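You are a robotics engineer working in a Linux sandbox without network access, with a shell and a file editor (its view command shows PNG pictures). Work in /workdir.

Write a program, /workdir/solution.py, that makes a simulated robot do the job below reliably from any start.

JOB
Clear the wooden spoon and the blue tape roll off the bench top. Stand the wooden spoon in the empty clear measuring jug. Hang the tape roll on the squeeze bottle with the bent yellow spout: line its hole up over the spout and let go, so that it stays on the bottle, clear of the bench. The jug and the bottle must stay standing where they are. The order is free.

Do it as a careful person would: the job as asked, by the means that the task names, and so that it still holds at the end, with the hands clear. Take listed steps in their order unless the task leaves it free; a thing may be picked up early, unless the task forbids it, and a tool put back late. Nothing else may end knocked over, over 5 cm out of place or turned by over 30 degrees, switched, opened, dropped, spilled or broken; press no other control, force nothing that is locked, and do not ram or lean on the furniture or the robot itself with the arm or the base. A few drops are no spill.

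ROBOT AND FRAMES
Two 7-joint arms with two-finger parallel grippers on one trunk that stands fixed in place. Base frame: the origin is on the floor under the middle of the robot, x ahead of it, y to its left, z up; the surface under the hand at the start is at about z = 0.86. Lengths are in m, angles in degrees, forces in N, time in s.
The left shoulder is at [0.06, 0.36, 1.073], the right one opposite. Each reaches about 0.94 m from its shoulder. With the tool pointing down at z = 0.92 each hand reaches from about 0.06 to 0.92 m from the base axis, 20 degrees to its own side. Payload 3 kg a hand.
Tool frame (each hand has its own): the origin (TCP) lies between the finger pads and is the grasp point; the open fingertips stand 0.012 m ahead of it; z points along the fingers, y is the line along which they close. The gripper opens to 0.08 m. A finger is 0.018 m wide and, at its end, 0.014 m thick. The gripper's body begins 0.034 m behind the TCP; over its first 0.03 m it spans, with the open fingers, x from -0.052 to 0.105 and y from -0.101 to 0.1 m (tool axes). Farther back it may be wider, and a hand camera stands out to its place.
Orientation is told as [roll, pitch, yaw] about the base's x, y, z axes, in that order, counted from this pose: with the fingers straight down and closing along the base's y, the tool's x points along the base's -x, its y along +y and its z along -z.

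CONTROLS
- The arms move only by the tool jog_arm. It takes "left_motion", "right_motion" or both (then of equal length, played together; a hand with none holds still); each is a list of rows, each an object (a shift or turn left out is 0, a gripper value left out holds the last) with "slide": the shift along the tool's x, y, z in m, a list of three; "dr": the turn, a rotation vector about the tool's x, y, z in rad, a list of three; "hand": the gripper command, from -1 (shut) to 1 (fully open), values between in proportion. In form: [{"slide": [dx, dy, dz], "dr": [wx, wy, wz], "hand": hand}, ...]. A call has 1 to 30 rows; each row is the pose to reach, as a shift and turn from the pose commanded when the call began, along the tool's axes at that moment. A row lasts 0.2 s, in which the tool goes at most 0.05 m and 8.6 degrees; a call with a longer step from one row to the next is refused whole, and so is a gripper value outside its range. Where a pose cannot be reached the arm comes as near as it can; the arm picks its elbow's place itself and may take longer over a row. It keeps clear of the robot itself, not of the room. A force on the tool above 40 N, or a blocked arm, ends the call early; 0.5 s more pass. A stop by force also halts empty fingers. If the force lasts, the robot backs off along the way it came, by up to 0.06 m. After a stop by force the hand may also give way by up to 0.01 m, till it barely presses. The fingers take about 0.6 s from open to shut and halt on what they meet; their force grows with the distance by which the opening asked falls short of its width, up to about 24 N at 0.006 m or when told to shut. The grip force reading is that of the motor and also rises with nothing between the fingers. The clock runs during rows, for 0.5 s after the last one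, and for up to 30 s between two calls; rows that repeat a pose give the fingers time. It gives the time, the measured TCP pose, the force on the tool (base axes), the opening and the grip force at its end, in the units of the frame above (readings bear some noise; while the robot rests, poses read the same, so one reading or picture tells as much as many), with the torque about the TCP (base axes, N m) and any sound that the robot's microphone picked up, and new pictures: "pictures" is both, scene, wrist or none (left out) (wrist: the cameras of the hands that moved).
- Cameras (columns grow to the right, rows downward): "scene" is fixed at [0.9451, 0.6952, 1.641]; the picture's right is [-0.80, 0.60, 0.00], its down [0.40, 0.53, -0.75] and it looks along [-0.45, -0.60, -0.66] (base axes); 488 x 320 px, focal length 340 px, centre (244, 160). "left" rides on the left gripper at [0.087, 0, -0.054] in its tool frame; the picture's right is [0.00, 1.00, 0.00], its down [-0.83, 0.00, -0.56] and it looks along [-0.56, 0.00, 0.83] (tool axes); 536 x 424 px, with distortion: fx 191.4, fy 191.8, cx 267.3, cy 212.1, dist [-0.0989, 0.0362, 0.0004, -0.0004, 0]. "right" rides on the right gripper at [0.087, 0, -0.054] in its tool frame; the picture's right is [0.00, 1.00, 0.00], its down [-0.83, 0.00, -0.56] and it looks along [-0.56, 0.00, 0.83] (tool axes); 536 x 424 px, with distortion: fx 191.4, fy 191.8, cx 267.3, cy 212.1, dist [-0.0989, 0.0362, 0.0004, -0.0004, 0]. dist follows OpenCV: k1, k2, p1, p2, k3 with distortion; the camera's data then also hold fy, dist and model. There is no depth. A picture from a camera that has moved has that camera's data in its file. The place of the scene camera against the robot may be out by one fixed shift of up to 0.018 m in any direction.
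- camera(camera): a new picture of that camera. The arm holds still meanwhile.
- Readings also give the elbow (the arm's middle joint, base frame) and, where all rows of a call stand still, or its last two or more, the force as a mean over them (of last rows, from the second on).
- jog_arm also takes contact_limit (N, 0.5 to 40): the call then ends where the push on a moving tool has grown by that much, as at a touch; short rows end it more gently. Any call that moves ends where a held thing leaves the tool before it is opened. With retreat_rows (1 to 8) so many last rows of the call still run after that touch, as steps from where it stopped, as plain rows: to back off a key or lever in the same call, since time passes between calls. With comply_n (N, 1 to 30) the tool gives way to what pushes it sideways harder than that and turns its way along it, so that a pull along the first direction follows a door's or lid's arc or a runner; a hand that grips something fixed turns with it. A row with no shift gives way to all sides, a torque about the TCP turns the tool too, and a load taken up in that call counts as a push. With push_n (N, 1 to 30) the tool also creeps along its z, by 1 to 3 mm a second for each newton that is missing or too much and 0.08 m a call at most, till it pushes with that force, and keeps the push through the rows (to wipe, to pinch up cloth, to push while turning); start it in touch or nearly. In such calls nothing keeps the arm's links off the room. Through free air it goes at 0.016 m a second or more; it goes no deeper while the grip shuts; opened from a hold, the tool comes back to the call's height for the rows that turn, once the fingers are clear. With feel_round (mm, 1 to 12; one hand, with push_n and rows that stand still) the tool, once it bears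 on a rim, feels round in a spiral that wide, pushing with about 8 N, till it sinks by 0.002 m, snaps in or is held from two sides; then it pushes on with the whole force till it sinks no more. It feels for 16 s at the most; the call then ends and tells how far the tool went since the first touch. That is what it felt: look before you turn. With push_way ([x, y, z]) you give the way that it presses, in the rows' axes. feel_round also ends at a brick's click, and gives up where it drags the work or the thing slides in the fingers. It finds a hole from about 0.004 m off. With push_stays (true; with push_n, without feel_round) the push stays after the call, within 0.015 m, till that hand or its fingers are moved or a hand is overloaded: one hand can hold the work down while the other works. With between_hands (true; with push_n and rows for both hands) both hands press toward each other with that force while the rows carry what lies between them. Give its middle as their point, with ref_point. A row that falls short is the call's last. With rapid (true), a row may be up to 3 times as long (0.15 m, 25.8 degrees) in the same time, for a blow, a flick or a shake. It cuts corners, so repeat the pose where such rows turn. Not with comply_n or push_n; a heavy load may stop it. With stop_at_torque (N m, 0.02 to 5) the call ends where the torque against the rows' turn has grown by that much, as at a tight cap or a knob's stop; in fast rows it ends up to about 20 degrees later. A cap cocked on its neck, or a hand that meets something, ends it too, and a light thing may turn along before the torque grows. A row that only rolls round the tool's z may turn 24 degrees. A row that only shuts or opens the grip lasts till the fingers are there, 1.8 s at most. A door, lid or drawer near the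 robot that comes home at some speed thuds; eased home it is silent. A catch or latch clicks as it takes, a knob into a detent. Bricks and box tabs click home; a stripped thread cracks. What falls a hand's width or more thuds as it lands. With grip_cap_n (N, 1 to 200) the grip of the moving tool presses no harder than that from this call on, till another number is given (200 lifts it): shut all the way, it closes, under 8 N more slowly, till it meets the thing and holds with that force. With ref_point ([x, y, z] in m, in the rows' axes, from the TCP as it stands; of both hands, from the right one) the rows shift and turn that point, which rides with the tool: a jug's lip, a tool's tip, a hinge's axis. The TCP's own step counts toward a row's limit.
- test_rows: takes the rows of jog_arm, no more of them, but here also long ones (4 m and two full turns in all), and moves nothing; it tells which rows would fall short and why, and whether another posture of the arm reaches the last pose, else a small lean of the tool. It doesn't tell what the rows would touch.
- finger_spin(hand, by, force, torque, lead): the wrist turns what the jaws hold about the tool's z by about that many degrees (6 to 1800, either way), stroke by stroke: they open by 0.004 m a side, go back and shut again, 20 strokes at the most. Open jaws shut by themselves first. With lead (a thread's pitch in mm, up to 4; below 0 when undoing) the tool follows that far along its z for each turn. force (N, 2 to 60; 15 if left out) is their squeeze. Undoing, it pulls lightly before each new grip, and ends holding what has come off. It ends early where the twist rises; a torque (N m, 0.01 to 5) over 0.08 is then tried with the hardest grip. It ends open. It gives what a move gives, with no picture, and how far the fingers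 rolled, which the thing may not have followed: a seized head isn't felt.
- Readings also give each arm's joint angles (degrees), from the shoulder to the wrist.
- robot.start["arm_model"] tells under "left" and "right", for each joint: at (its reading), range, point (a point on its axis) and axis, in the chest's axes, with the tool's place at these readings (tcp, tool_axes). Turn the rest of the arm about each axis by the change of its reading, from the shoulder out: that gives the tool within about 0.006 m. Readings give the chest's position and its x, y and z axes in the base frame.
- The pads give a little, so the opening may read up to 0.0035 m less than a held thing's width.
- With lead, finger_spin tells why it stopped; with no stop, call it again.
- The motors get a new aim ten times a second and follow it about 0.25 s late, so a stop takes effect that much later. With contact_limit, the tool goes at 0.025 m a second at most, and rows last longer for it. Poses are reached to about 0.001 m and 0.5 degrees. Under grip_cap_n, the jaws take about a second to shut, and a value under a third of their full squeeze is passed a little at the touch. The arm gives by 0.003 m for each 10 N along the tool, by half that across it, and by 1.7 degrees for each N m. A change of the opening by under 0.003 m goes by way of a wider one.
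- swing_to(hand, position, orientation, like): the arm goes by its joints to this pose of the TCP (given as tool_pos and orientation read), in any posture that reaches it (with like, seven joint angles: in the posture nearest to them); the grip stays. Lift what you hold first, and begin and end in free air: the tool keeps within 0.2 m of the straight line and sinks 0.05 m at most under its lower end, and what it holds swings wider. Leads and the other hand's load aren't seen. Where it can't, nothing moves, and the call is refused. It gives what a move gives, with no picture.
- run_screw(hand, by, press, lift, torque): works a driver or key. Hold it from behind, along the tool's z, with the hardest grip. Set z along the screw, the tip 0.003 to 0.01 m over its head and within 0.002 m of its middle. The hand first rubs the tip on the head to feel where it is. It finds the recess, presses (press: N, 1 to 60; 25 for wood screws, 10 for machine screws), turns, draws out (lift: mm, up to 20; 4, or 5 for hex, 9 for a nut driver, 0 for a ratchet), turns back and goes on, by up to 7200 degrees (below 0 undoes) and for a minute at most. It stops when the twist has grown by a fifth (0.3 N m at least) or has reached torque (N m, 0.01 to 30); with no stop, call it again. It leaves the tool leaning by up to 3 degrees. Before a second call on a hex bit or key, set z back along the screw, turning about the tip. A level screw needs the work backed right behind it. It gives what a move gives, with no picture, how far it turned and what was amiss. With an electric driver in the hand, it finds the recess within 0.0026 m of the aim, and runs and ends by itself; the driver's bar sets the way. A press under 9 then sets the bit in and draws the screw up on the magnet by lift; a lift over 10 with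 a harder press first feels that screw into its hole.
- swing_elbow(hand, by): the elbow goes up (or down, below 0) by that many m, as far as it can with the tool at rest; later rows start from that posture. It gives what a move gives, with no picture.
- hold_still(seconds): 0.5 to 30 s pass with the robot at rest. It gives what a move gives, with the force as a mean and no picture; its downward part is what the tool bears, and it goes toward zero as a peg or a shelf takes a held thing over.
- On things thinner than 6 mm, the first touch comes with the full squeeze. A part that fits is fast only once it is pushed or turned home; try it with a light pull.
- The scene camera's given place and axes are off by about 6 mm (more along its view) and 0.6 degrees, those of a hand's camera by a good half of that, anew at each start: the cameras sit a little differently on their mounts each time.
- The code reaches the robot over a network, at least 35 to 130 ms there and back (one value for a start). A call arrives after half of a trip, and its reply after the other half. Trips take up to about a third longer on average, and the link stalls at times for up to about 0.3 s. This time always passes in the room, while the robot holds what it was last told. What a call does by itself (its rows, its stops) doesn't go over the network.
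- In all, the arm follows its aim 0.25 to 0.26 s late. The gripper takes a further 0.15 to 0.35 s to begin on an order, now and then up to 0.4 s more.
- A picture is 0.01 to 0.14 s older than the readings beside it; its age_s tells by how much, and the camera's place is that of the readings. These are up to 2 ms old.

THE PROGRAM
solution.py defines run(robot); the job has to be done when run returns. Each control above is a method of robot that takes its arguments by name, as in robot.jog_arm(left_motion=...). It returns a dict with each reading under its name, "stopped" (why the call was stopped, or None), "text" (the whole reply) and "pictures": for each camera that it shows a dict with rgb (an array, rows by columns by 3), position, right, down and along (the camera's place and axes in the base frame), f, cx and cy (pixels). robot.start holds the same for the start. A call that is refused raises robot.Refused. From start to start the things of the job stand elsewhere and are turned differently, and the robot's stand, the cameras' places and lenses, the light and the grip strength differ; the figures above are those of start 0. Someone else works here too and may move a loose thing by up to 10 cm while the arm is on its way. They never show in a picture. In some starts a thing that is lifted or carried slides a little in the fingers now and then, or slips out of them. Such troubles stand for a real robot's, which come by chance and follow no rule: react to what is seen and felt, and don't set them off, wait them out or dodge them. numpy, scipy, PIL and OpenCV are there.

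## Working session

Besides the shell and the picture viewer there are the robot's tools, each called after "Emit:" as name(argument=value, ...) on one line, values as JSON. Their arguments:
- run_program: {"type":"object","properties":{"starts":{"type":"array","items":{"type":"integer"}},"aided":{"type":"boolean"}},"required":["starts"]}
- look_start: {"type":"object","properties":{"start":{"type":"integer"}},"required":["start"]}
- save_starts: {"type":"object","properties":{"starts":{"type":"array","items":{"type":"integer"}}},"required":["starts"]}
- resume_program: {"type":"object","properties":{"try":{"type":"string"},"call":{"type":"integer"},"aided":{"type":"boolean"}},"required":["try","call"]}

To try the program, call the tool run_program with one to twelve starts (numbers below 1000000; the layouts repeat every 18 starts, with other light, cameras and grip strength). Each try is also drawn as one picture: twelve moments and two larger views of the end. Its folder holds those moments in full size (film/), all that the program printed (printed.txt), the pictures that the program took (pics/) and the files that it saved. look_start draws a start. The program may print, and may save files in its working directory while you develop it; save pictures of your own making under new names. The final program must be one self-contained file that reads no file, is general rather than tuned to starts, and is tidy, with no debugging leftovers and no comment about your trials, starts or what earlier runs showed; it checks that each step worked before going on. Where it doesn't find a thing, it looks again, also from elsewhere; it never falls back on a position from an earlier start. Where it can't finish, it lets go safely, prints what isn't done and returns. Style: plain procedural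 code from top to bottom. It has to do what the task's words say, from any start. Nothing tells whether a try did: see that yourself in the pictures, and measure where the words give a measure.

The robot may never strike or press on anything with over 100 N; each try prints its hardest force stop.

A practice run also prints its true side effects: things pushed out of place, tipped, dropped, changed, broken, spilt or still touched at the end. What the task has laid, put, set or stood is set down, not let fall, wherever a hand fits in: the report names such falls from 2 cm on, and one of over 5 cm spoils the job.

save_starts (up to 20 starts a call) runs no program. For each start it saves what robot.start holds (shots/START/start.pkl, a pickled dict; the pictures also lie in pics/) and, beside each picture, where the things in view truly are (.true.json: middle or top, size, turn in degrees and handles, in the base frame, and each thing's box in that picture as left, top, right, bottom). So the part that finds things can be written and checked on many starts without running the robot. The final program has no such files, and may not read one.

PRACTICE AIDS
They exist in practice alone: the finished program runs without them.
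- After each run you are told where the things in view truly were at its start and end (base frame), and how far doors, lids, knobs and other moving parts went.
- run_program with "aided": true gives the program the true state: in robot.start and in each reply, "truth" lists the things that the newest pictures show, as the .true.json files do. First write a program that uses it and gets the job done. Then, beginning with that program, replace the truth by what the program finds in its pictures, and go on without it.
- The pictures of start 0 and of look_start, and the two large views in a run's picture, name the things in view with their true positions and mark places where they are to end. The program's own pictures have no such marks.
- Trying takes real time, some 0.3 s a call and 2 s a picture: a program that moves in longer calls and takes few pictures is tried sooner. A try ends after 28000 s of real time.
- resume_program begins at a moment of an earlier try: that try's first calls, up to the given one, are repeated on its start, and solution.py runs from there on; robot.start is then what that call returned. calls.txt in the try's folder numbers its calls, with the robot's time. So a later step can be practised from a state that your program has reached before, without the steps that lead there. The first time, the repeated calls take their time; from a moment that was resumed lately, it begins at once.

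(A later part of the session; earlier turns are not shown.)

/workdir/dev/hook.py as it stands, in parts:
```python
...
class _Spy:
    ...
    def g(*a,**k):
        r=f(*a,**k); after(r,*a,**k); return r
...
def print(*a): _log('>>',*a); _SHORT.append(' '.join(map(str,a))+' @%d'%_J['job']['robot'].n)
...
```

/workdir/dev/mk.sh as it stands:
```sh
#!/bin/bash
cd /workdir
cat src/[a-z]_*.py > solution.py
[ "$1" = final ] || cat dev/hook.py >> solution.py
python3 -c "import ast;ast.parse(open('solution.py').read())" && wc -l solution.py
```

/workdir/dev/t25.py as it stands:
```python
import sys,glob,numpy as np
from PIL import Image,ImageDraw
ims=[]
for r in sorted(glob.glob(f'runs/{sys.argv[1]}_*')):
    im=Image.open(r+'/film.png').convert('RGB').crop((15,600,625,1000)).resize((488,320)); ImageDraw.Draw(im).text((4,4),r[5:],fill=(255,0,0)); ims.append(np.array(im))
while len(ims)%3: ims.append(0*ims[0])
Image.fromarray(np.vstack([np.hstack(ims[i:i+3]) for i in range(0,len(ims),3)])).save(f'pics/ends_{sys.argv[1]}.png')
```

```bash
cd /workdir; grep -v "locate \(jug\|bottle\|spoon\)" runs/023_start206/log.txt | cut -c1-230 | sed -n 12,90p; awk '($1>=50 && $1<=59)||($1>=73 && $1<=81)||($1>=96 && $1<=103)||($1>=118 && $1<=125)||($1>=140 && $1<=147)||($1>=162 && $1<=172)' runs/023_start206/all.txt | cut -c1-200; python3 dev/t25.py 023
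```

```text
  held spoon s0.98 [-18.4   0.8  13.3] turn [ 0.  -0.1  0. ] w 0.0109 
  locate tape [0.72  0.442 0.869] 0.86
plan tape left style 0 path 22 [-10.  16.   5. 119.  20.  30. -51.] t 109.9
  refit 52 tape s0.92 [0.5 0.7] 0.0 
  refit 54 tape s0.79 [0.2 0.2] 0.0 
STOP 57 131.2 stopped in row 9 (left hand): the held thing left the tool; the commanded pose is now the measured one
>> Setback: the tape is not in the fingers
  locate tape [0.722 0.44  0.869] 0.85 0.0
plan tape left style 6 path 3 [  9.  17. -19. 119. -13.  30.  47.] t 163.1
  swing 74 1.5s [-1.  0.  1. -0.  1.  0. -1.] [ 0.  -0.5 -0.3]
  refit 75 tape s0.95 [-0.6  0.3] 0.0 
  refit 77 tape s0.85 [-0.2  0.2] 0.0 
STOP 80 186.8 stopped in row 10 (left hand): the held thing left the tool; the commanded pose is now the measured one
>> Setback: the tape is not in the fingers
  locate tape [0.719 0.458 0.869] 0.87 0.0
plan tape left style 8 path 10 [  1.  32.  -4.  87.  -9.  79. -29.] t 217.9
  refit 97 tape s0.96 [-0.5  0.7] 0.0 
  refit 99 tape s0.94 [-0.2  0.3] 0.0 
STOP 102 240.3 stopped in row 8 (left hand): the held thing left the tool; the commanded pose is now the measured one
>> Setback: the tape is not in the fingers
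  locate tape [0.718 0.459 0.869] 0.84 0.0
plan tape left style 2 path 3 [ -11.   25.    8.  104.  -27.   39. -120.] t 271.9
  refit 119 tape s0.90 [1.2 0.7] 0.0 
  refit 121 tape s0.86 [-0.2  0.2] 0.0 
STOP 124 296.4 stopped in row 10 (left hand): the held thing left the tool; the commanded pose is now the measured one
>> Setback: the tape is not in the fingers
  locate tape [0.749 0.453 0.869] 0.86 0.0
plan tape left style 1 path 21 [ -9.  23.   3. 105.   7.  48. -56.] t 329.3
  refit 141 tape s0.94 [-0.   0.7] 0.0 
  refit 143 tape s0.91 [ 0.2 -0.2] 0.0 
STOP 146 352.1 stopped in row 9 (left hand): the held thing left the tool; the commanded pose is now the measured one
>> Setback: the tape is not in the fingers
  locate tape [0.74  0.436 0.869] 0.86 0.0
plan tape left style 7 path 4 [ -7.  21.  -0. 108.  -8.  47.  58.] t 383.5
  swing 163 1.2s [ 1.  0. -1.  0.  0. -1.  0.] [-0.1 -0.1  0.2]
  refit 164 tape s0.96 [-0.7  0. ] 0.0 
  refit 166 tape s0.90 [-0.2 -0. ] 0.0 
  held tape s0.92 [  0.6 -48.3   8.2] turn [-0.2  0.4  0. ] w 0.0219 
place 0 [  3.  -3.   5. 111.   4.  83.  17.]
  held tape s0.99 [  0.5 -48.3   8.1] turn [ 0.2 -0.1 -0. ] w 0.0219 
  refit 172 bottle s0.45 [ 0.4 -1.1] 1.3 
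place 0 [  3.  -3.   4. 111.   4.  83.  19.]
  held tape s0.99 [  0.8 -48.3   8.4] turn [ 0.2  0.  -0. ] w 0.0219 
  refit 174 bottle s0.53 [ 0.4 -0.7] 4.9 
  held tape s0.98 [  2.  -48.2   9.2] turn [-0.5 -1.1  0.1] w 0.0213 
  held tape s0.92 [  1.9 -48.6   9.6] turn [-0.1  0.3  0. ] w 0.0213 
  held tape s0.97 [  1.8 -48.3   9.1] turn [ 0.  -0.2 -0. ] w 0.0212 
  held tape s0.96 [  1.6 -48.3   8.9] turn [-0. -0.  0.] w 0.0212 
  locate tape [0.534 0.226 1.004] 0.15 0.74
>> Done: the spoon is at the jug.
>> Done: the tape is at the bottle.
50 t116.2 l 2 [0.3499, 0.6182, 1.2717] [-0.1, 0.3, 0.2] F[0.2, 0.7, 0.0] w0.0497 g0.0 0
51 t120.4 l 18 [0.6965, 0.4019, 0.9659] [0.2, -20.1, -29.9] F[0.2, -0.3, 0.2] w0.0497 g0.1 0
53 t124.1 l 15 [0.6968, 0.4013, 0.9082] [0.2, -20.1, -29.9] F[-0.9, 0.2, -0.7] w0.0497 g0.1 0
55 t127.6 l 14 [0.6967, 0.3999, 0.8777] [0.0, -19.6, -30.4] F[0.5, -0.2, 0.5] w0.0497 g0.1 0
56 t129.0 l 2 [0.6968, 0.4008, 0.8777] [-0.4, -19.9, -30.2] F[-0.2, -0.1, 0.2] w0.0228 g22.0 0
57 t131.2 l 9 [0.6968, 0.4015, 0.9621] [0.1, -19.7, -30.3] F[0.6, 1.1, 0.4] w0.0 g17.7 0
58 t135.0 l 16 [0.6968, 0.4007, 1.0223] [0.1, -19.7, -30.3] F[0.3, 0.6, -0.5] w0.0 g17.4 0
59 t138.8 l 16 [0.3508, 0.6197, 1.2707] [0.2, 0.1, -0.1] F[-0.4, 0.3, 0.2] w0.0 g17.1 0
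73 t173.7 l 16 [0.6883, 0.4733, 0.9669] [0.2, -19.7, 44.9] F[0.6, 0.1, -0.5] w0.0501 g0.2 0
76 t178.9 l 15 [0.6878, 0.4735, 0.9083] [0.3, -20.0, 44.8] F[-0.3, 0.2, 0.4] w0.0501 g0.1 0
78 t182.4 l 14 [0.6861, 0.4746, 0.8768] [0.0, -20.2, 45.2] F[-0.8, -0.4, 0.2] w0.0501 g0.0 0
79 t184.0 l 2 [0.6861, 0.4745, 0.8769] [0.0, -20.2, 45.2] F[0.6, 0.7, 0.4] w0.0231 g22.5 0
80 t186.8 l 10 [0.687, 0.4742, 0.967] [0.0, -20.2, 45.2] F[0.4, -0.5, 0.3] w0.0 g16.3 0
81 t190.3 l 15 [0.6868, 0.474, 1.0266] [0.0, -20.2, 45.2] F[-0.1, -0.2, -0.9] w0.0 g16.6 0
96 t229.6 l 17 [0.6951, 0.4172, 0.9667] [0.1, 20.3, -29.8] F[-0.2, 0.0, -0.2] w0.0499 g0.1 0
98 t233.3 l 15 [0.6944, 0.418, 0.9074] [-0.3, 19.7, -30.0] F[0.1, 0.3, -0.1] w0.0499 g0.0 0
100 t236.6 l 13 [0.6946, 0.417, 0.8782] [0.2, 19.9, -29.8] F[0.5, 0.0, 0.4] w0.0499 g0.1 0
101 t238.1 l 2 [0.6945, 0.417, 0.8783] [0.2, 19.9, -29.8] F[0.1, 0.8, 0.5] w0.0231 g21.9 0
102 t240.3 l 9 [0.6957, 0.4161, 0.9554] [0.0, 20.3, -30.3] F[0.0, 0.0, 0.4] w0.0 g15.5 0
103 t244.1 l 16 [0.696, 0.4158, 1.0152] [0.0, 20.3, -30.4] F[-0.4, 0.1, 0.4] w0.0 g15.4 0
118 t284.8 l 24 [0.7512, 0.4247, 0.9712] [0.0, 20.0, -135.2] F[0.7, 0.1, -0.2] w0.0501 g0.2 0
120 t288.7 l 16 [0.7539, 0.4266, 0.907] [0.0, 20.0, -134.7] F[-0.2, 0.3, -0.5] w0.0501 g0.1 0
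122 t291.9 l 13 [0.7537, 0.4255, 0.8773] [0.0, 20.0, -135.2] F[-0.3, 0.1, 0.2] w0.0501 g0.0 0
123 t293.5 l 2 [0.7536, 0.4255, 0.8773] [0.0, 20.0, -135.2] F[-0.7, -0.6, 0.0] w0.023 g21.9 0
124 t296.4 l 10 [0.7538, 0.426, 0.9671] [0.0, 20.0, -135.2] F[0.3, 0.5, -0.5] w0.0 g15.6 0
125 t300.0 l 15 [0.7548, 0.4258, 1.0269] [0.0, 20.0, -135.2] F[0.3, -0.8, -0.2] w0.0 g15.8 0
140 t340.9 l 17 [0.7146, 0.4179, 0.9667] [-0.1, -8.0, -45.0] F[0.1, 0.1, -0.1] w0.0502 g0.1 0
142 t344.6 l 15 [0.7166, 0.4213, 0.9088] [0.0, -8.0, -45.0] F[0.2, 0.2, 0.1] w0.0502 g0.0 0
144 t348.1 l 14 [0.7161, 0.4201, 0.8777] [0.0, -8.0, -45.0] F[-0.2, 0.7, -0.7] w0.0502 g0.0 0
145 t349.5 l 2 [0.7161, 0.4201, 0.8777] [0.0, -8.0, -44.9] F[-0.6, -0.2, 0.4] w0.0235 g22.3 0
146 t352.1 l 9 [0.7149, 0.4203, 0.9663] [0.0, -8.0, -45.0] F[0.1, 0.2, -0.7] w0.0 g18.1 0
147 t355.7 l 15 [0.7155, 0.42, 1.0264] [0.0, -8.0, -45.0] F[-0.6, 0.3, 0.3] w0.0 g17.1 0
162 t395.1 l 16 [0.699, 0.4609, 0.964] [-0.2, -8.3, 60.2] F[0.6, 0.4, -0.4] w0.0502 g0.0 0
165 t400.1 l 15 [0.6979, 0.4605, 0.9078] [-0.2, -8.3, 60.2] F[-0.1, 0.4, 0.3] w0.0502 g0.1 0
167 t403.6 l 14 [0.6968, 0.4599, 0.877] [0.1, -7.9, 60.1] F[0.6, -0.3, 0.2] w0.0502 g0.1 0
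168 t405.5 l 2 [0.6969, 0.4599, 0.8771] [0.0, -7.9, 59.7] F[0.5, 0.5, 0.3] w0.0219 g22.1 0
169 t408.1 l 10 [0.6982, 0.4601, 0.9674] [0.2, -7.9, 60.2] F[0.4, 0.1, -0.5] w0.0219 g22.1 0
171 t411.8 l 14 [0.6287, 0.2822, 1.1536] [-0.6, 11.6, 10.6] F[0.4, 0.4, -1.6] w0.0219 g21.9 0
```

View /workdir/runs/023_start206/film.png

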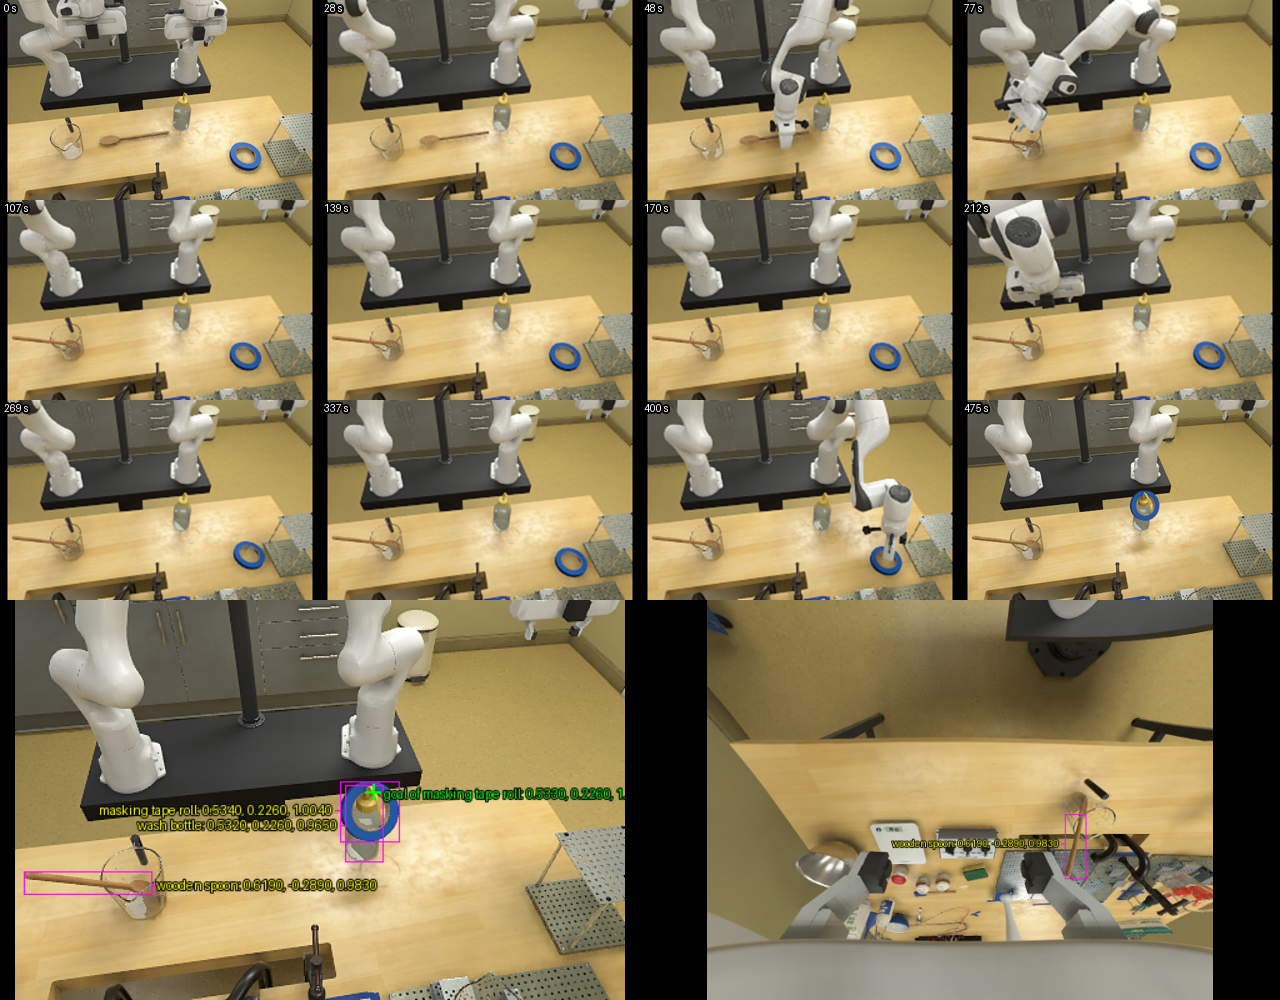

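```bash
cd /workdir; cat > dev/t27.py <<'E'
import glob,re,numpy as np
R=[]
for r in sorted(glob.glob('runs/01[5-9]_*')+glob.glob('runs/02*_*')):
    try: A=open(r+'/all.txt').read().splitlines()
    except: continue
    rows=[]
    for l in A:
        m=re.match(r'(\d+) t\S+ (\w) (\d+) (\[.*?\]) (\[.*?\]) F(\[.*?\]) w(\S+) g(\S+)',l)
        rows.append((int(m[1]),m[2],int(m[3]),eval(m[4]),eval(m[5]),float(m[7]),float(m[8])))
    s=''
    for i,x in enumerate(rows):
        if x[2]==2 and .006<x[5]<.03 and x[3][2]<.89 and x[6]>10:
            name='T' if x[5]>.016 else 'S'; out=0; z=0
            for k,y in enumerate(rows[i+1:]):
                if y[1]!=x[1]: continue
                if y[5]<.005: out=1+(k>0); z=y[3][2]; break
                if y[5]>.03: break
            R.append((name,out,x[6],x[3][2],x[5],z,r[5:])); s+=name if out==0 else name.lower()+('*' if out==2 else '')
    if s!='ST': print(r[5:],s,'g',[x[2] for x in R if x[6]==r[5:]][-1:], end=' | ')
print()
for n in 'ST':
    for o in (0,1,2):
        X=np.array([x[2:6] for x in R if x[0]==n and x[1]==o])
        if len(X): print(n,['kept','lost in lift','lost later'][o],len(X),'force',X[:,0].mean().round(1),'grip z',X[:,1].mean().round(4),'w',X[:,2].mean().round(4),'z lost',np.percentile(X[:,3],[0,50,100]).round(3))
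E
python3 dev/t27.py
```

```text
015_start1 TTS g [27.6] | 015_start2 SST g [40.4] | 015_start6 STTT g [35.5] | 015_start7 STT g [27.1] | 015_start8 TS g [24.7] | 016_start13 T g [23.8] | 016_start8 Stt*T g [24.9] | 017_start10 StT g [35.6] | 018_start12 StT g [39.7] | 018_start37 StttT g [36.3] | 018_start41 sST g [27.4] | 018_start43 STT g [33.7] | 018_start45 sST g [25.5] | 019_start51 SSTT g [32.3] | 019_start55 ss*tTs*ST g [35.6] | 020_start112 sST g [20.5] | 020_start114 Stt*t*T g [39.6] | 020_start120 sST g [23.8] | 020_start125 sST g [30.3] | 021_start120 SttT g [23.9] | 021_start127 SSST g [27.4] | 021_start133 STT g [29.2] | 022_start127 SST g [27.4] | 023_start206 StttttT g [22.1] | 023_start210 s*StT g [31.6] | 
S kept 68 force 31.2 grip z 0.8746 w 0.0109 z lost [0. 0. 0.]
S lost in lift 6 force 27.3 grip z 0.8744 w 0.0111 z lost [0.948 0.964 0.965]
S lost later 3 force 34.2 grip z 0.8752 w 0.0102 z lost [1.029 1.079 1.194]
T kept 72 force 31.2 grip z 0.8776 w 0.0229 z lost [0. 0. 0.]
T lost in lift 16 force 29.6 grip z 0.8774 w 0.0228 z lost [0.942 0.963 0.969]
T lost later 3 force 35.1 grip z 0.8781 w 0.0232 z lost [1.054 1.06  1.114]
```

View /workdir/pics/ends_023.png

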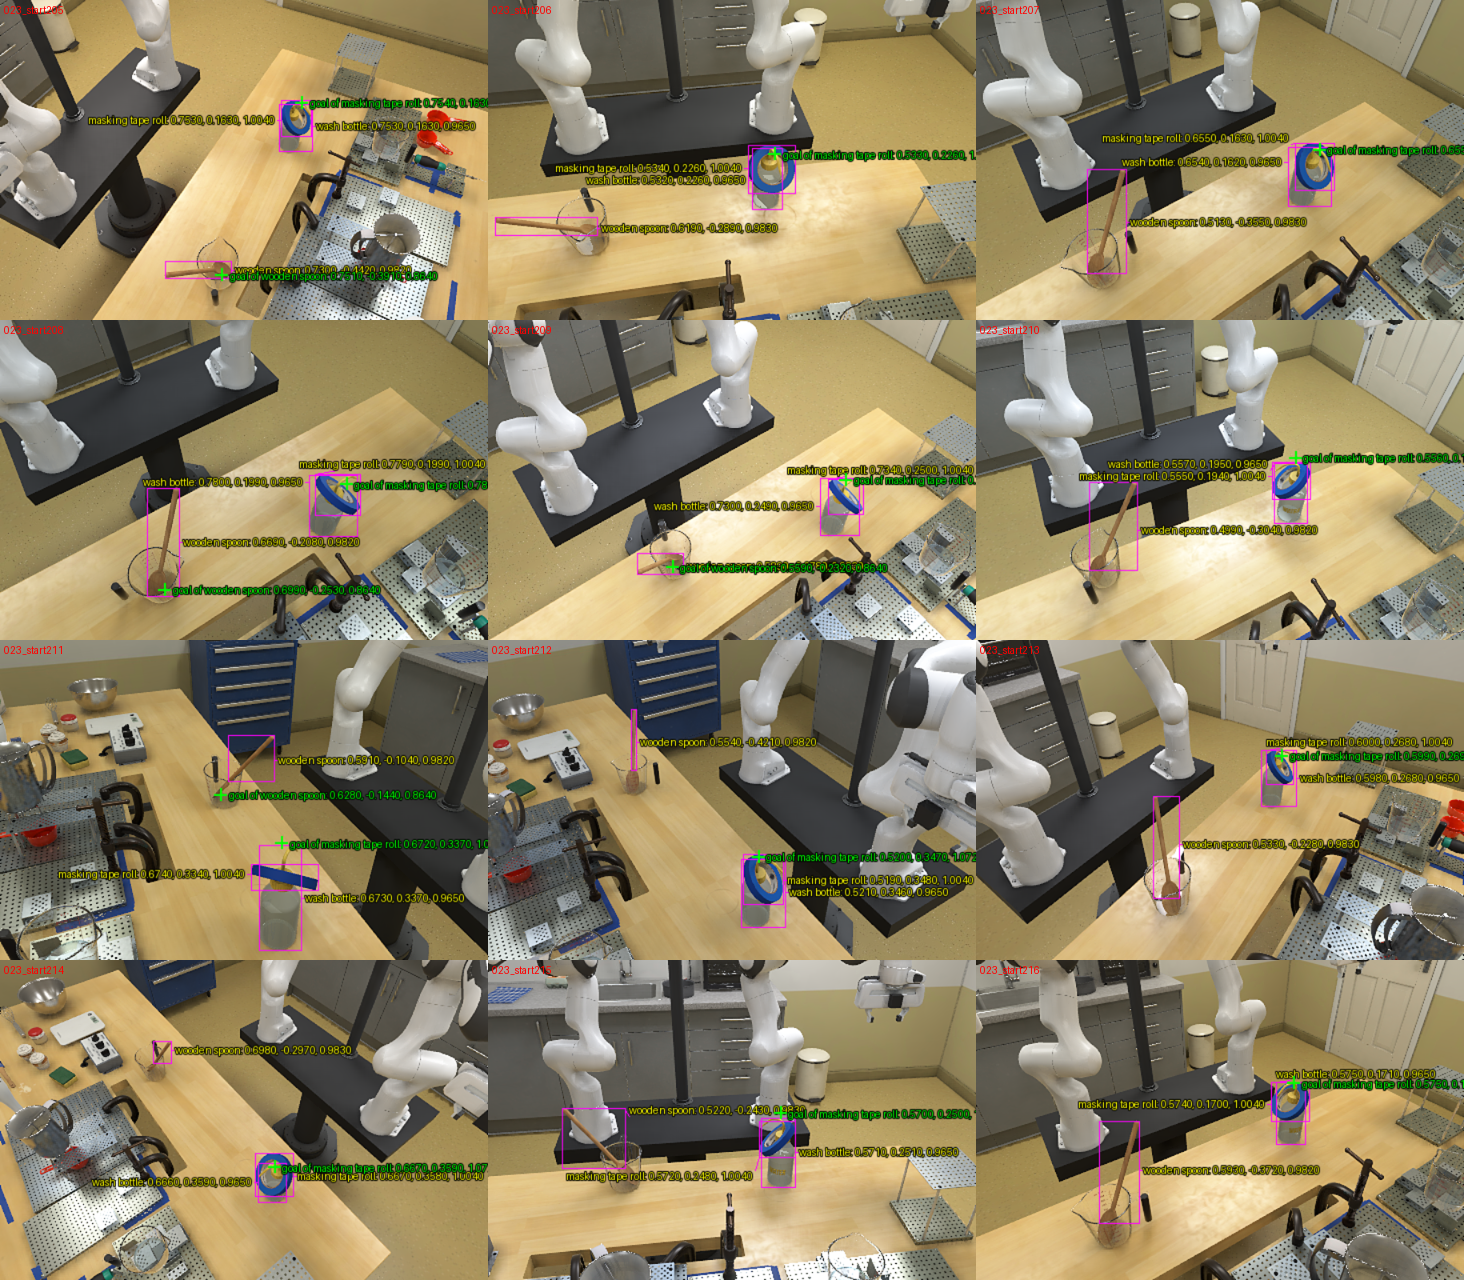

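```bash
cd /workdir; bash dev/mk.sh final; cp solution.py final_v1.py; wc -l solution.py; awk 'length>120' solution.py | wc -l; grep -nE "truth|open\(|pickle|import |print\(|trial|earlier|debug|TODO" solution.py; python3 -m pyflakes solution.py 2>&1 | head; grep -n "#" solution.py | grep -v -- "-----" | cut -c1-150; tail -22 solution.py
```

```text
1232 solution.py
1232 solution.py
0
9:import itertools
11:import cv2
12:import numpy as np
13:from scipy import ndimage, optimize
14:from scipy.spatial.distance import cdist
15:from scipy.spatial.transform import Rotation, Slerp
1165:        print('While backing out:', setback)
1197:            print('Setback:', setback)
1208:            print('Setback:', setback)
1212:            print('Impasse:', impasse)
1226:            print(f"The {job['held']['name']} could not be laid down.")
1230:            print(f'Done: the {name} is at the {home}.')
1232:            print(f'Not done: the {name} is not seen at the {home}.')
python3.13: No module named pyflakes
24:# Places for each hand's camera, as (x, distances to its own side); the second set is a reserve.
27:# Points beside or behind a camera are drawn this many pixels from the middle of its picture.
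32:# Balls that cover the forearm: distance back from the wrist, distance to the side, radius.
36:# Spoon: x runs from its middle to the tip of the bowl.
38:# Jug: the origin is under the middle of its rim, x points to the pouring lip.
40:# Tape roll: the origin is its middle, z is its axis.
42:# Bottle: the origin is under its axis, x points along the spout; rows are (x, z, radius).
47:# Ways for the roll onto the bottle: first its front edge dips under the tip of the spout, then
48:# its back comes down over the cap. Each has a cost and rows of (tilt, mm along, mm above the bench).
49:# Steep ways leave more room round the spout, flat ones ask less of the arm's reach.
58:# Each thing's way home is gone in stages, with a look before each: (first pose, end, how far short
59:# of its aim a touch may stop it). The roll's last stage only corrects for a last slide in the fingers.
64:# The cost of laying a thing down to take it anew, and the crowding above which the arm feels its way.
67:# Least scores at which a thing counts as seen, and as seen so well that no search is needed.
70:# Least share of a thing that must show past the hand for its place to be checked.
72:# Openings of the gripper.
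661:    # Wrist and forearm, the large balls, feel no touch and so count twice near doubtful places.
1044:        # From so close only a part of the spoon shows, and another pose must fit clearly better to count.
1085:    # Between the places where the things stand there is sure to be bench.
1222:    # The second round is for a thing that the other one was in the way of, or that has come off again.
        except Impasse as impasse:
            print('Impasse:', impasse)
            break
    wind_up(job)


def run(robot):
    job = {'robot': robot, 'now': robot.start, 'arms': {hand: arm_model(robot.start, hand) for hand in HANDS},
           'camera_error': {}, 'things': {}, 'clutter': np.ones((2, 1, 1, 1)), 'surveyed': False, 'lifted': set(),
           'hand': 'left', 'held': None, 'trying': None, 'failed': []}
    job['first_views'] = {hand: wrist_view(job, hand, robot.start) for hand in HANDS}
    # The second round is for a thing that the other one was in the way of, or that has come off again.
    for name in 2 * list(HOMES):
        move_thing(job, name)
        if job['held']:
            print(f"The {job['held']['name']} could not be laid down.")
            break
    for name, home in HOMES.items():
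        if job['surveyed'] and is_home(job, name):
            print(f'Done: the {name} is at the {home}.')
        else:
            print(f'Not done: the {name} is not seen at the {home}.')
```

Emit:
run_program(starts=[1009,1010,1011,1012,1013,1014,1015,1016,1017,1018,1019,1020])

```text
start 1009: the program ran to its end; ended at 476 s after 197 calls; force stops 0; side effects: none; picture: runs/024_start1009/film.png
truly, at the start (base frame, m): wooden spoon middle [0.783, -0.043, 0.868], turned -97.0 degrees; cloudy jug top [0.607, -0.212, 0.864], turned 15.0 degrees; masking tape roll middle [0.611, 0.215, 0.869], turned -138.0 degrees; wash bottle middle [0.779, 0.188, 0.965], turned -121.0 degrees; cloudy measuring jug middle [0.594, -0.215, 0.915], turned 15.0 degrees
truly, at the end (base frame, m): wooden spoon middle [0.606, -0.266, 0.983], turned 91.0 degrees; masking tape roll middle [0.778, 0.189, 1.004], turned 107.0 degrees; wash bottle middle [0.779, 0.188, 0.965], turned -121.0 degrees
truly, parts that move: upright clamp handle slides from 0 (shut) to -43 (open) mm: 0 at the start, 0 to 0 on the way, 0 at the end; upright clamp screw turns from 0 (shut) to 3700 (open) degrees: 7.3 at the start, 7.3 to 7.3 on the way, 7.3 at the end; upper belt switch turns from -50 (shut) to 50 (open) degrees: 0 at the start, 0 to 0 on the way, 0 at the end; lower belt switch turns from -50 (shut) to 50 (open) degrees: 0 at the start, 0 to 0 on the way, 0 at the end; belt speed switch turns from -45 (shut) to 45 (open) degrees: -45 at the start, -45 to -45 on the way, -45 at the end; upright clamp pad slides from -58 (shut) to 42 (open) mm: 0.1 at the start, 0.1 to 0.1 on the way, 0.1 at the end; middle clamp screw turns from 0 (shut) to 3700 (open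) degrees: 7.3 at the start, 7.3 to 7.3 on the way, 7.3 at the end; right clamp screw turns from 0 (shut) to 3700 (open) degrees: 7.3 at the start, 7.3 to 7.3 on the way, 7.3 at the end
Setback: the spoon has been moved
Setback: the spoon is not in the fingers
Setback: the spoon is not in the fingers
Setback: the spoon cannot be brought home in this grip
Done: the spoon is at the jug.
Done: the tape is at the bottle.

start 1010: the program ran to its end; ended at 254 s after 110 calls; force stops 0; side effects: none; picture: runs/024_start1010/film.png
truly, at the start (base frame, m): wooden spoon middle [0.49, -0.005, 0.868], turned -75.0 degrees; cloudy jug top [0.5, -0.417, 0.864], turned -17.0 degrees; masking tape roll middle [0.534, 0.344, 0.869], turned 104.0 degrees; wash bottle middle [0.641, 0.177, 0.965], turned -95.0 degrees; dispenser trigger middle [0.937, -0.17, 1.057], turned to -0.0 degrees (shut 0.0, open 8.0); upright clamp handle middle [0.807, 0.069, 1.062], slid to 0.0 (shut 0.0, open -0.043); cloudy measuring jug middle [0.487, -0.413, 0.915], turned -17.0 degrees; batter dispenser middle [0.976, -0.15, 1.037], turned -153.0 degrees; upright clamp screw middle [0.818, 0.068, 0.986], turned to 7.3 degrees (shut 0.0, open 3700.0); right clamp middle [0.768, -0.273, 0.816], turned 98.0 degrees; upper belt switch middle [0.697, -0.529, 0.92], turned to 0.0 degrees (shut -50.0, open 50.0)
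truly, at the end (base frame, m): wooden spoon middle [0.476, -0.368, 0.982], turned -66.0 degrees; masking tape roll middle [0.643, 0.178, 1.004], turned 39.0 degrees; wash bottle middle [0.641, 0.177, 0.965], turned -95.0 degrees; cloudy measuring jug middle [0.487, -0.414, 0.915], turned -16.0 degrees
truly, parts that move: dispenser trigger turns from 0 (shut) to 8 (open) degrees: -0 at the start, -0 to -0 on the way, -0 at the end; upright clamp handle slides from 0 (shut) to -43 (open) mm: 0 at the start, 0 to 0 on the way, 0 at the end; upright clamp screw turns from 0 (shut) to 3700 (open) degrees: 7.3 at the start, 7.3 to 7.3 on the way, 7.3 at the end; upper belt switch turns from -50 (shut) to 50 (open) degrees: 0 at the start, 0 to 0 on the way, 0 at the end; upright clamp pad slides from -58 (shut) to 42 (open) mm: 0.1 at the start, 0.1 to 0.1 on the way, 0.1 at the end; lower belt switch turns from -50 (shut) to 50 (open) degrees: 0 at the start, 0 to 0 on the way, 0 at the end; belt speed switch turns from -45 (shut) to 45 (open) degrees: -45 at the start, -45 to -45 on the way, -45 at the end; middle clamp screw turns from 0 (shut) to 3700 (open) degrees: 7.3 at the start, 7.3 to 7.3 on the way, 7.3 at the end
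Setback: the spoon has been moved
Done: the spoon is at the jug.
Done: the tape is at the bottle.

start 1011: the program ran to its end; ended at 309 s after 133 calls; force stops 0; side effects: none; picture: runs/024_start1011/film.png
truly, at the start (base frame, m): wooden spoon middle [0.636, -0.007, 0.868], turned -17.0 degrees; cloudy jug top [0.617, -0.42, 0.864], turned 50.0 degrees; masking tape roll middle [0.693, 0.394, 0.869], turned -100.0 degrees; wash bottle middle [0.65, 0.164, 0.965], turned -67.0 degrees; cloudy measuring jug middle [0.608, -0.43, 0.915], turned 50.0 degrees
truly, at the end (base frame, m): wooden spoon middle [0.584, -0.377, 0.983], turned -55.0 degrees; masking tape roll middle [0.651, 0.164, 1.004], turned 159.0 degrees; wash bottle middle [0.65, 0.164, 0.965], turned -67.0 degrees
truly, parts that move: upright clamp handle slides from 0 (shut) to -43 (open) mm: 0 at the start, 0 to 0 on the way, 0 at the end; upright clamp screw turns from 0 (shut) to 3700 (open) degrees: 7.3 at the start, 7.3 to 7.3 on the way, 7.3 at the end; upright clamp pad slides from -58 (shut) to 42 (open) mm: 0.1 at the start, 0.1 to 0.1 on the way, 0.1 at the end; dispenser trigger turns from 0 (shut) to 8 (open) degrees: -0 at the start, -0 to -0 on the way, -0 at the end; upper belt switch turns from -50 (shut) to 50 (open) degrees: 0 at the start, 0 to 0 on the way, 0 at the end; lower belt switch turns from -50 (shut) to 50 (open) degrees: 0 at the start, 0 to 0 on the way, 0 at the end; belt speed switch turns from -45 (shut) to 45 (open) degrees: -45 at the start, -45 to -45 on the way, -45 at the end; middle clamp screw turns from 0 (shut) to 3700 (open) degrees: 7.3 at the start, 7.3 to 7.3 on the way, 7.3 at the end
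Setback: the tape has been moved
Setback: the tape is not in the fingers
Done: the spoon is at the jug.
Done: the tape is at the bottle.

start 1012: the program ran to its end; ended at 242 s after 109 calls; force stops 0; side effects: none; picture: runs/024_start1012/film.png
truly, at the start (base frame, m): wooden spoon middle [0.717, -0.019, 0.868], turned -48.0 degrees; cloudy jug top [0.68, -0.431, 0.864], turned -31.0 degrees; masking tape roll middle [0.621, 0.449, 0.869], turned -155.0 degrees; wash bottle middle [0.57, 0.29, 0.965], turned 62.0 degrees; cloudy measuring jug middle [0.669, -0.424, 0.915], turned -31.0 degrees
truly, at the end (base frame, m): wooden spoon middle [0.661, -0.381, 0.983], turned -67.0 degrees; masking tape roll middle [0.568, 0.29, 1.004], turned 179.0 degrees; wash bottle middle [0.57, 0.29, 0.965], turned 62.0 degrees
truly, parts that move: upright clamp handle slides from 0 (shut) to -43 (open) mm: 0 at the start, 0 to 0 on the way, 0 at the end; upright clamp screw turns from 0 (shut) to 3700 (open) degrees: 7.3 at the start, 7.3 to 7.3 on the way, 7.3 at the end; upper belt switch turns from -50 (shut) to 50 (open) degrees: 0 at the start, 0 to 0 on the way, 0 at the end; lower belt switch turns from -50 (shut) to 50 (open) degrees: 0 at the start, 0 to 0 on the way, 0 at the end; belt speed switch turns from -45 (shut) to 45 (open) degrees: -45 at the start, -45 to -45 on the way, -45 at the end; upright clamp pad slides from -58 (shut) to 42 (open) mm: 0.1 at the start, 0.1 to 0.1 on the way, 0.1 at the end; middle clamp screw turns from 0 (shut) to 3700 (open) degrees: 7.3 at the start, 7.3 to 7.3 on the way, 7.3 at the end; right clamp screw turns from 0 (shut) to 3700 (open) degrees: 7.3 at the start, 7.3 to 7.3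 on the way, 7.3 at the end
Setback: the tape has been moved
Done: the spoon is at the jug.
Done: the tape is at the bottle.

start 1013: the program ran to its end; ended at 913 s after 379 calls; force stops 0; side effects: none; picture: runs/024_start1013/film.png
truly, at the start (base frame, m): wooden spoon middle [0.732, -0.047, 0.868], turned -91.0 degrees; cloudy jug top [0.575, -0.185, 0.864], turned 20.0 degrees; masking tape roll middle [0.743, 0.331, 0.869], turned -23.0 degrees; wash bottle middle [0.592, 0.005, 0.965], turned -108.0 degrees; cloudy measuring jug middle [0.563, -0.19, 0.915], turned 20.0 degrees
truly, at the end (base frame, m): wooden spoon middle [0.534, -0.15, 0.983], turned -40.0 degrees; cloudy jug top [0.575, -0.185, 0.864], turned 20.0 degrees; masking tape roll middle [0.596, -0.004, 0.869], turned -25.0 degrees; wash bottle middle [0.6, 0.01, 0.965], turned -106.0 degrees
truly, parts that move: upright clamp handle slides from 0 (shut) to -43 (open) mm: 0 at the start, 0 to 0 on the way, 0 at the end; upright clamp screw turns from 0 (shut) to 3700 (open) degrees: 7.3 at the start, 7.3 to 7.3 on the way, 7.3 at the end; upright clamp pad slides from -58 (shut) to 42 (open) mm: 0.1 at the start, 0.1 to 0.1 on the way, 0.1 at the end; dispenser trigger turns from 0 (shut) to 8 (open) degrees: -0 at the start, -0 to -0 on the way, -0 at the end; upper belt switch turns from -50 (shut) to 50 (open) degrees: 0 at the start, 0 to 0 on the way, 0 at the end; lower belt switch turns from -50 (shut) to 50 (open) degrees: 0 at the start, 0 to 0 on the way, 0 at the end; belt speed switch turns from -45 (shut) to 45 (open) degrees: -45 at the start, -45 to -45 on the way, -45 at the end; middle clamp screw turns from 0 (shut) to 3700 (open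) degrees: 7.3 at the start, 7.3 to 7.3 on the way, 7.3 at the end
Setback: the spoon has been moved
Setback: the spoon is not in the fingers
Setback: the right hand ended 0.015 m and 1 degrees short of its aim
Setback: the spoon is not in the fingers
While backing out: the right hand ended 0.060 m and 0 degrees short of its aim
Setback: the right hand ended 0.027 m and 1 degrees short of its aim
Setback: the right hand ended 0.027 m and 1 degrees short of its aim
Setback: the spoon is not in the fingers
While backing out: the right hand ended 0.060 m and 0 degrees short of its aim
Setback: the spoon cannot be brought home in this grip
Setback: the right hand ended 0.026 m and 1 degrees short of its aim
Setback: the spoon cannot be brought home in this grip
Setback: the spoon cannot be brought home in this grip
Setback: the spoon cannot be brought home in this grip
Setback: the spoon is not in the fingers
While backing out: the right hand ended 0.060 m and 0 degrees short of its aim
Setback: the right hand ended 0.011 m and 1 degrees short of its aim
Setback: the right hand ended 0.017 m and 2 degrees short of its aim
Setback: the right hand ended 0.010 m and 1 degrees short of its aim
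Impasse: no hand can get at the tape
Done: the spoon is at the jug.
Not done: the tape is not seen at the bottle.

start 1014: the program ran to its end; ended at 193 s after 88 calls; force stops 0; side effects: none; picture: runs/024_start1014/film.png
truly, at the start (base frame, m): wooden spoon middle [0.628, -0.003, 0.868], turned 83.0 degrees; cloudy jug top [0.55, -0.426, 0.864], turned -151.0 degrees; masking tape roll middle [0.787, 0.382, 0.869], turned -171.0 degrees; wash bottle middle [0.73, 0.149, 0.965], turned -90.0 degrees; cloudy measuring jug middle [0.562, -0.42, 0.915], turned -151.0 degrees
truly, at the end (base frame, m): wooden spoon middle [0.535, -0.479, 0.982], turned 75.0 degrees; cloudy jug top [0.55, -0.426, 0.864], turned -151.0 degrees; masking tape roll middle [0.73, 0.151, 1.004], turned -171.0 degrees; wash bottle middle [0.73, 0.149, 0.965], turned -90.0 degrees
truly, parts that move: upright clamp handle slides from 0 (shut) to -43 (open) mm: 0 at the start, 0 to 0 on the way, 0 at the end; upright clamp screw turns from 0 (shut) to 3700 (open) degrees: 7.3 at the start, 7.3 to 7.3 on the way, 7.3 at the end; upright clamp pad slides from -58 (shut) to 42 (open) mm: 0.1 at the start, 0.1 to 0.1 on the way, 0.1 at the end; dispenser trigger turns from 0 (shut) to 8 (open) degrees: -0 at the start, -0 to -0 on the way, -0 at the end; upper belt switch turns from -50 (shut) to 50 (open) degrees: 0 at the start, 0 to 0 on the way, 0 at the end; lower belt switch turns from -50 (shut) to 50 (open) degrees: 0 at the start, 0 to 0 on the way, 0 at the end; belt speed switch turns from -45 (shut) to 45 (open) degrees: -45 at the start, -45 to -45 on the way, -45 at the end; middle clamp screw turns from 0 (shut) to 3700 (open) degrees: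 7.3 at the start, 7.3 to 7.3 on the way, 7.3 at the end
Done: the spoon is at the jug.
Done: the tape is at the bottle.

start 1015: the program ran to its end; ended at 234 s after 105 calls; force stops 0; side effects: none; picture: runs/024_start1015/film.png
truly, at the start (base frame, m): wooden spoon middle [0.589, 0.099, 0.868], turned 113.0 degrees; cloudy jug top [0.751, -0.391, 0.864], turned 113.0 degrees; masking tape roll middle [0.862, 0.377, 0.869], turned -140.0 degrees; wash bottle middle [0.753, 0.163, 0.965], turned -179.0 degrees; cloudy measuring jug middle [0.756, -0.403, 0.915], turned 113.0 degrees
truly, at the end (base frame, m): wooden spoon middle [0.804, -0.398, 0.983], turned 171.0 degrees; masking tape roll middle [0.755, 0.165, 1.004], turned 158.0 degrees; wash bottle middle [0.753, 0.163, 0.965], turned -179.0 degrees
truly, parts that move: upright clamp handle slides from 0 (shut) to -43 (open) mm: 0 at the start, 0 to 0 on the way, 0 at the end; upright clamp screw turns from 0 (shut) to 3700 (open) degrees: 7.3 at the start, 7.3 to 7.3 on the way, 7.3 at the end; upper belt switch turns from -50 (shut) to 50 (open) degrees: 0 at the start, 0 to 0 on the way, 0 at the end; lower belt switch turns from -50 (shut) to 50 (open) degrees: 0 at the start, 0 to 0 on the way, 0 at the end; belt speed switch turns from -45 (shut) to 45 (open) degrees: -45 at the start, -45 to -45 on the way, -45 at the end; upright clamp pad slides from -58 (shut) to 42 (open) mm: 0.1 at the start, 0.1 to 0.1 on the way, 0.1 at the end; middle clamp screw turns from 0 (shut) to 3700 (open) degrees: 7.3 at the start, 7.3 to 7.3 on the way, 7.3 at the end; dispenser trigger turns from 0 (shut) to 8 (open) degrees: -0 at the start, -0 to -0 on the way, -0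 at the end
Setback: the spoon has been moved
Done: the spoon is at the jug.
Done: the tape is at the bottle.

start 1016: the program ran to its end; ended at 249 s after 107 calls; force stops 0; side effects: none; picture: runs/024_start1016/film.png
truly, at the start (base frame, m): wooden spoon middle [0.558, 0.012, 0.868], turned -89.0 degrees; cloudy jug top [0.585, -0.247, 0.864], turned 3.0 degrees; masking tape roll middle [0.72, 0.443, 0.869], turned -150.0 degrees; wash bottle middle [0.532, 0.226, 0.965], turned -168.0 degrees; cloudy measuring jug middle [0.572, -0.248, 0.915], turned 3.0 degrees
truly, at the end (base frame, m): wooden spoon middle [0.615, -0.291, 0.983], turned 126.0 degrees; masking tape roll middle [0.532, 0.227, 1.004], turned -74.0 degrees; wash bottle middle [0.532, 0.226, 0.965], turned -168.0 degrees
truly, parts that move: upright clamp handle slides from 0 (shut) to -43 (open) mm: 0 at the start, 0 to 0 on the way, 0 at the end; upright clamp screw turns from 0 (shut) to 3700 (open) degrees: 7.3 at the start, 7.3 to 7.3 on the way, 7.3 at the end; upright clamp pad slides from -58 (shut) to 42 (open) mm: 0.1 at the start, 0.1 to 0.1 on the way, 0.1 at the end; dispenser trigger turns from 0 (shut) to 8 (open) degrees: -0 at the start, -0 to -0 on the way, -0 at the end; upper belt switch turns from -50 (shut) to 50 (open) degrees: 0 at the start, 0 to 0 on the way, 0 at the end; lower belt switch turns from -50 (shut) to 50 (open) degrees: 0 at the start, 0 to 0 on the way, 0 at the end; belt speed switch turns from -45 (shut) to 45 (open) degrees: -45 at the start, -45 to -45 on the way, -45 at the end; middle clamp screw turns from 0 (shut) to 3700 (open) degrees: 7.3 at the start, 7.3 to 7.3 on the way, 7.3 at the end
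Setback: the tape has been moved
Done: the spoon is at the jug.
Done: the tape is at the bottle.

start 1017: the program ran to its end; ended at 1429 s after 563 calls; force stops 0; side effects: none; picture: runs/024_start1017/film.png
truly, at the start (base frame, m): wooden spoon middle [0.653, -0.141, 0.868], turned -87.0 degrees; cloudy jug top [0.537, -0.403, 0.864], turned -92.0 degrees; masking tape roll middle [0.654, 0.317, 0.869], turned 62.0 degrees; wash bottle middle [0.654, 0.162, 0.965], turned 180.0 degrees; cloudy measuring jug middle [0.537, -0.39, 0.915], turned -92.0 degrees
truly, at the end (base frame, m): wooden spoon middle [0.65, -0.13, 0.868], turned -87.0 degrees; cloudy jug top [0.537, -0.403, 0.864], turned -92.0 degrees; masking tape roll middle [0.655, 0.166, 1.004], turned 154.0 degrees; wash bottle middle [0.654, 0.162, 0.965], turned 180.0 degrees
truly, parts that move: upright clamp handle slides from 0 (shut) to -43 (open) mm: 0 at the start, 0 to 0 on the way, 0 at the end; upright clamp screw turns from 0 (shut) to 3700 (open) degrees: 7.3 at the start, 7.3 to 7.3 on the way, 7.3 at the end; upright clamp pad slides from -58 (shut) to 42 (open) mm: 0.1 at the start, 0.1 to 0.1 on the way, 0.1 at the end; dispenser trigger turns from 0 (shut) to 8 (open) degrees: -0 at the start, -0 to -0 on the way, -0 at the end; upper belt switch turns from -50 (shut) to 50 (open) degrees: 0 at the start, 0 to 0 on the way, 0 at the end; lower belt switch turns from -50 (shut) to 50 (open) degrees: 0 at the start, -0.3 to 0 on the way, -0.3 at the end; belt speed switch turns from -45 (shut) to 45 (open) degrees: -45 at the start, -45 to -45 on the way, -45 at the end; kitchen scale tare button slides from 0 (shut) to 2 (open) mm: -0 at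 the start, -0 to -0 on the way, -0 at the end
Setback: the right hand ended 0.038 m and 0 degrees short of its aim
Setback: the right hand ended 0.043 m and 0 degrees short of its aim
Setback: the spoon has been moved
Setback: the spoon is not where it was
Setback: the right hand ended 0.019 m and 0 degrees short of its aim
Setback: the spoon is not where it was
Setback: the spoon is not where it was
Setback: the spoon is not where it was
Setback: the spoon is not where it was
Setback: the spoon is not where it was
Setback: the spoon is not where it was
Setback: the spoon is not where it was
Setback: the tape has been moved
Setback: the tape is not in the fingers
Setback: the tape is not in the fingers
Setback: the tape is not in the fingers
Setback: the spoon is not where it was
Setback: the spoon is not where it was
Setback: the spoon is not where it was
Setback: the spoon is not where it was
Setback: the spoon is not where it was
Setback: the spoon is not where it was
Setback: the spoon is not in the fingers
Setback: the spoon is not where it was
Setback: the spoon has been moved
Setback: the spoon is not where it was
Setback: the spoon is not where it was
Setback: the spoon is not where it was
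Not done: the spoon is not seen at the jug.
Done: the tape is at the bottle.

start 1018: the program ran to its end; ended at 361 s after 155 calls; force stops 0; side effects: none; picture: runs/024_start1018/film.png
truly, at the start (base frame, m): wooden spoon middle [0.601, 0.088, 0.868], turned -41.0 degrees; cloudy jug top [0.699, -0.253, 0.864], turned 79.0 degrees; masking tape roll middle [0.755, 0.367, 0.869], turned 148.0 degrees; wash bottle middle [0.78, 0.199, 0.965], turned -90.0 degrees; cloudy measuring jug middle [0.696, -0.266, 0.915], turned 79.0 degrees
truly, at the end (base frame, m): wooden spoon middle [0.668, -0.208, 0.982], turned -55.0 degrees; cloudy jug top [0.699, -0.253, 0.864], turned 79.0 degrees; masking tape roll middle [0.776, 0.2, 1.004], turned -139.0 degrees; wash bottle middle [0.78, 0.199, 0.965], turned -90.0 degrees
truly, parts that move: upright clamp handle slides from 0 (shut) to -43 (open) mm: 0 at the start, 0 to 0 on the way, 0 at the end; upright clamp screw turns from 0 (shut) to 3700 (open) degrees: 7.3 at the start, 7.3 to 7.3 on the way, 7.3 at the end; upper belt switch turns from -50 (shut) to 50 (open) degrees: 0 at the start, 0 to 0 on the way, 0 at the end; lower belt switch turns from -50 (shut) to 50 (open) degrees: 0 at the start, 0 to 0 on the way, 0 at the end; belt speed switch turns from -45 (shut) to 45 (open) degrees: -45 at the start, -45 to -45 on the way, -45 at the end; upright clamp pad slides from -58 (shut) to 42 (open) mm: 0.1 at the start, 0.1 to 0.1 on the way, 0.1 at the end; middle clamp screw turns from 0 (shut) to 3700 (open) degrees: 7.3 at the start, 7.3 to 7.3 on the way, 7.3 at the end; dispenser trigger turns from 0 (shut) to 8 (open) degrees: -0 at the start, -0 to -0 on the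 way, -0 at the end
Setback: the spoon has been moved
Setback: the spoon is not in the fingers
Setback: the tape is not in the fingers
Done: the spoon is at the jug.
Done: the tape is at the bottle.

start 1019: the program ran to its end; ended at 249 s after 109 calls; force stops 0; side effects: cloudy jug tipped; wooden spoon on the floor; cloudy jug was pushed out of place; wooden spoon was dropped, not set down; picture: runs/024_start1019/film.png
truly, at the start (base frame, m): wooden spoon middle [0.563, 0.124, 0.868], turned -131.0 degrees; cloudy jug top [0.559, -0.233, 0.864], turned -14.0 degrees; masking tape roll middle [0.557, 0.434, 0.869], turned -18.0 degrees; wash bottle middle [0.73, 0.249, 0.965], turned -90.0 degrees; cloudy measuring jug middle [0.546, -0.23, 0.915], turned -14.0 degrees
truly, at the end (base frame, m): wooden spoon middle [0.181, -0.359, 0.008], turned -88.0 degrees; cloudy jug top [0.535, -0.247, 0.903], turned -37.0 degrees; masking tape roll middle [0.731, 0.251, 1.004], turned -93.0 degrees; wash bottle middle [0.73, 0.249, 0.965], turned -90.0 degrees
truly, parts that move: upright clamp handle slides from 0 (shut) to -43 (open) mm: 0 at the start, 0 to 0 on the way, 0 at the end; upright clamp screw turns from 0 (shut) to 3700 (open) degrees: 7.3 at the start, 7.3 to 7.3 on the way, 7.3 at the end; upright clamp pad slides from -58 (shut) to 42 (open) mm: 0.1 at the start, 0.1 to 0.1 on the way, 0.1 at the end; dispenser trigger turns from 0 (shut) to 8 (open) degrees: -0 at the start, -0 to -0 on the way, -0 at the end; upper belt switch turns from -50 (shut) to 50 (open) degrees: 0 at the start, 0 to 0 on the way, 0 at the end; lower belt switch turns from -50 (shut) to 50 (open) degrees: 0 at the start, 0 to 0 on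 the way, 0 at the end; belt speed switch turns from -45 (shut) to 45 (open) degrees: -45 at the start, -45 to -45 on the way, -45 at the end; middle clamp screw turns from 0 (shut) to 3700 (open) degrees: 7.3 at the start, 7.3 to 7.3 on the way, 7.3 at the end
Setback: the spoon does not show in the fingers
Setback: the spoon is not in the fingers
Impasse: the spoon is nowhere to be seen
Impasse: the spoon is nowhere to be seen
Not done: the spoon is not seen at the jug.
Done: the tape is at the bottle.

start 1020: the program ran to its end; ended at 314 s after 135 calls; force stops 0; side effects: none; picture: runs/024_start1020/film.png
truly, at the start (base frame, m): wooden spoon middle [0.648, -0.013, 0.868], turned -51.0 degrees; cloudy jug top [0.518, -0.356, 0.864], turned 155.0 degrees; masking tape roll middle [0.697, 0.393, 0.869], turned 9.0 degrees; wash bottle middle [0.557, 0.195, 0.965], turned 54.0 degrees; cloudy measuring jug middle [0.53, -0.362, 0.915], turned 155.0 degrees
truly, at the end (base frame, m): wooden spoon middle [0.497, -0.306, 0.982], turned -69.0 degrees; masking tape roll middle [0.555, 0.194, 1.004], turned -47.0 degrees; wash bottle middle [0.557, 0.195, 0.965], turned 54.0 degrees
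truly, parts that move: upright clamp handle slides from 0 (shut) to -43 (open) mm: 0 at the start, 0 to 0 on the way, 0 at the end; upright clamp screw turns from 0 (shut) to 3700 (open) degrees: 7.3 at the start, 7.3 to 7.3 on the way, 7.3 at the end; upright clamp pad slides from -58 (shut) to 42 (open) mm: 0.1 at the start, 0.1 to 0.1 on the way, 0.1 at the end; dispenser trigger turns from 0 (shut) to 8 (open) degrees: -0 at the start, -0 to -0 on the way, -0 at the end; upper belt switch turns from -50 (shut) to 50 (open) degrees: 0 at the start, 0 to 0 on the way, 0 at the end; lower belt switch turns from -50 (shut) to 50 (open) degrees: 0 at the start, 0 to 0 on the way, 0 at the end; belt speed switch turns from -45 (shut) to 45 (open) degrees: -45 at the start, -45 to -45 on the way, -45 at the end; middle clamp screw turns from 0 (shut) to 3700 (open) degrees: 7.3 at the start, 7.3 to 7.3 on the way, 7.3 at the end
Setback: the spoon is not in the fingers
Setback: the tape is not in the fingers
Done: the spoon is at the jug.
Done: the tape is at the bottle.
```

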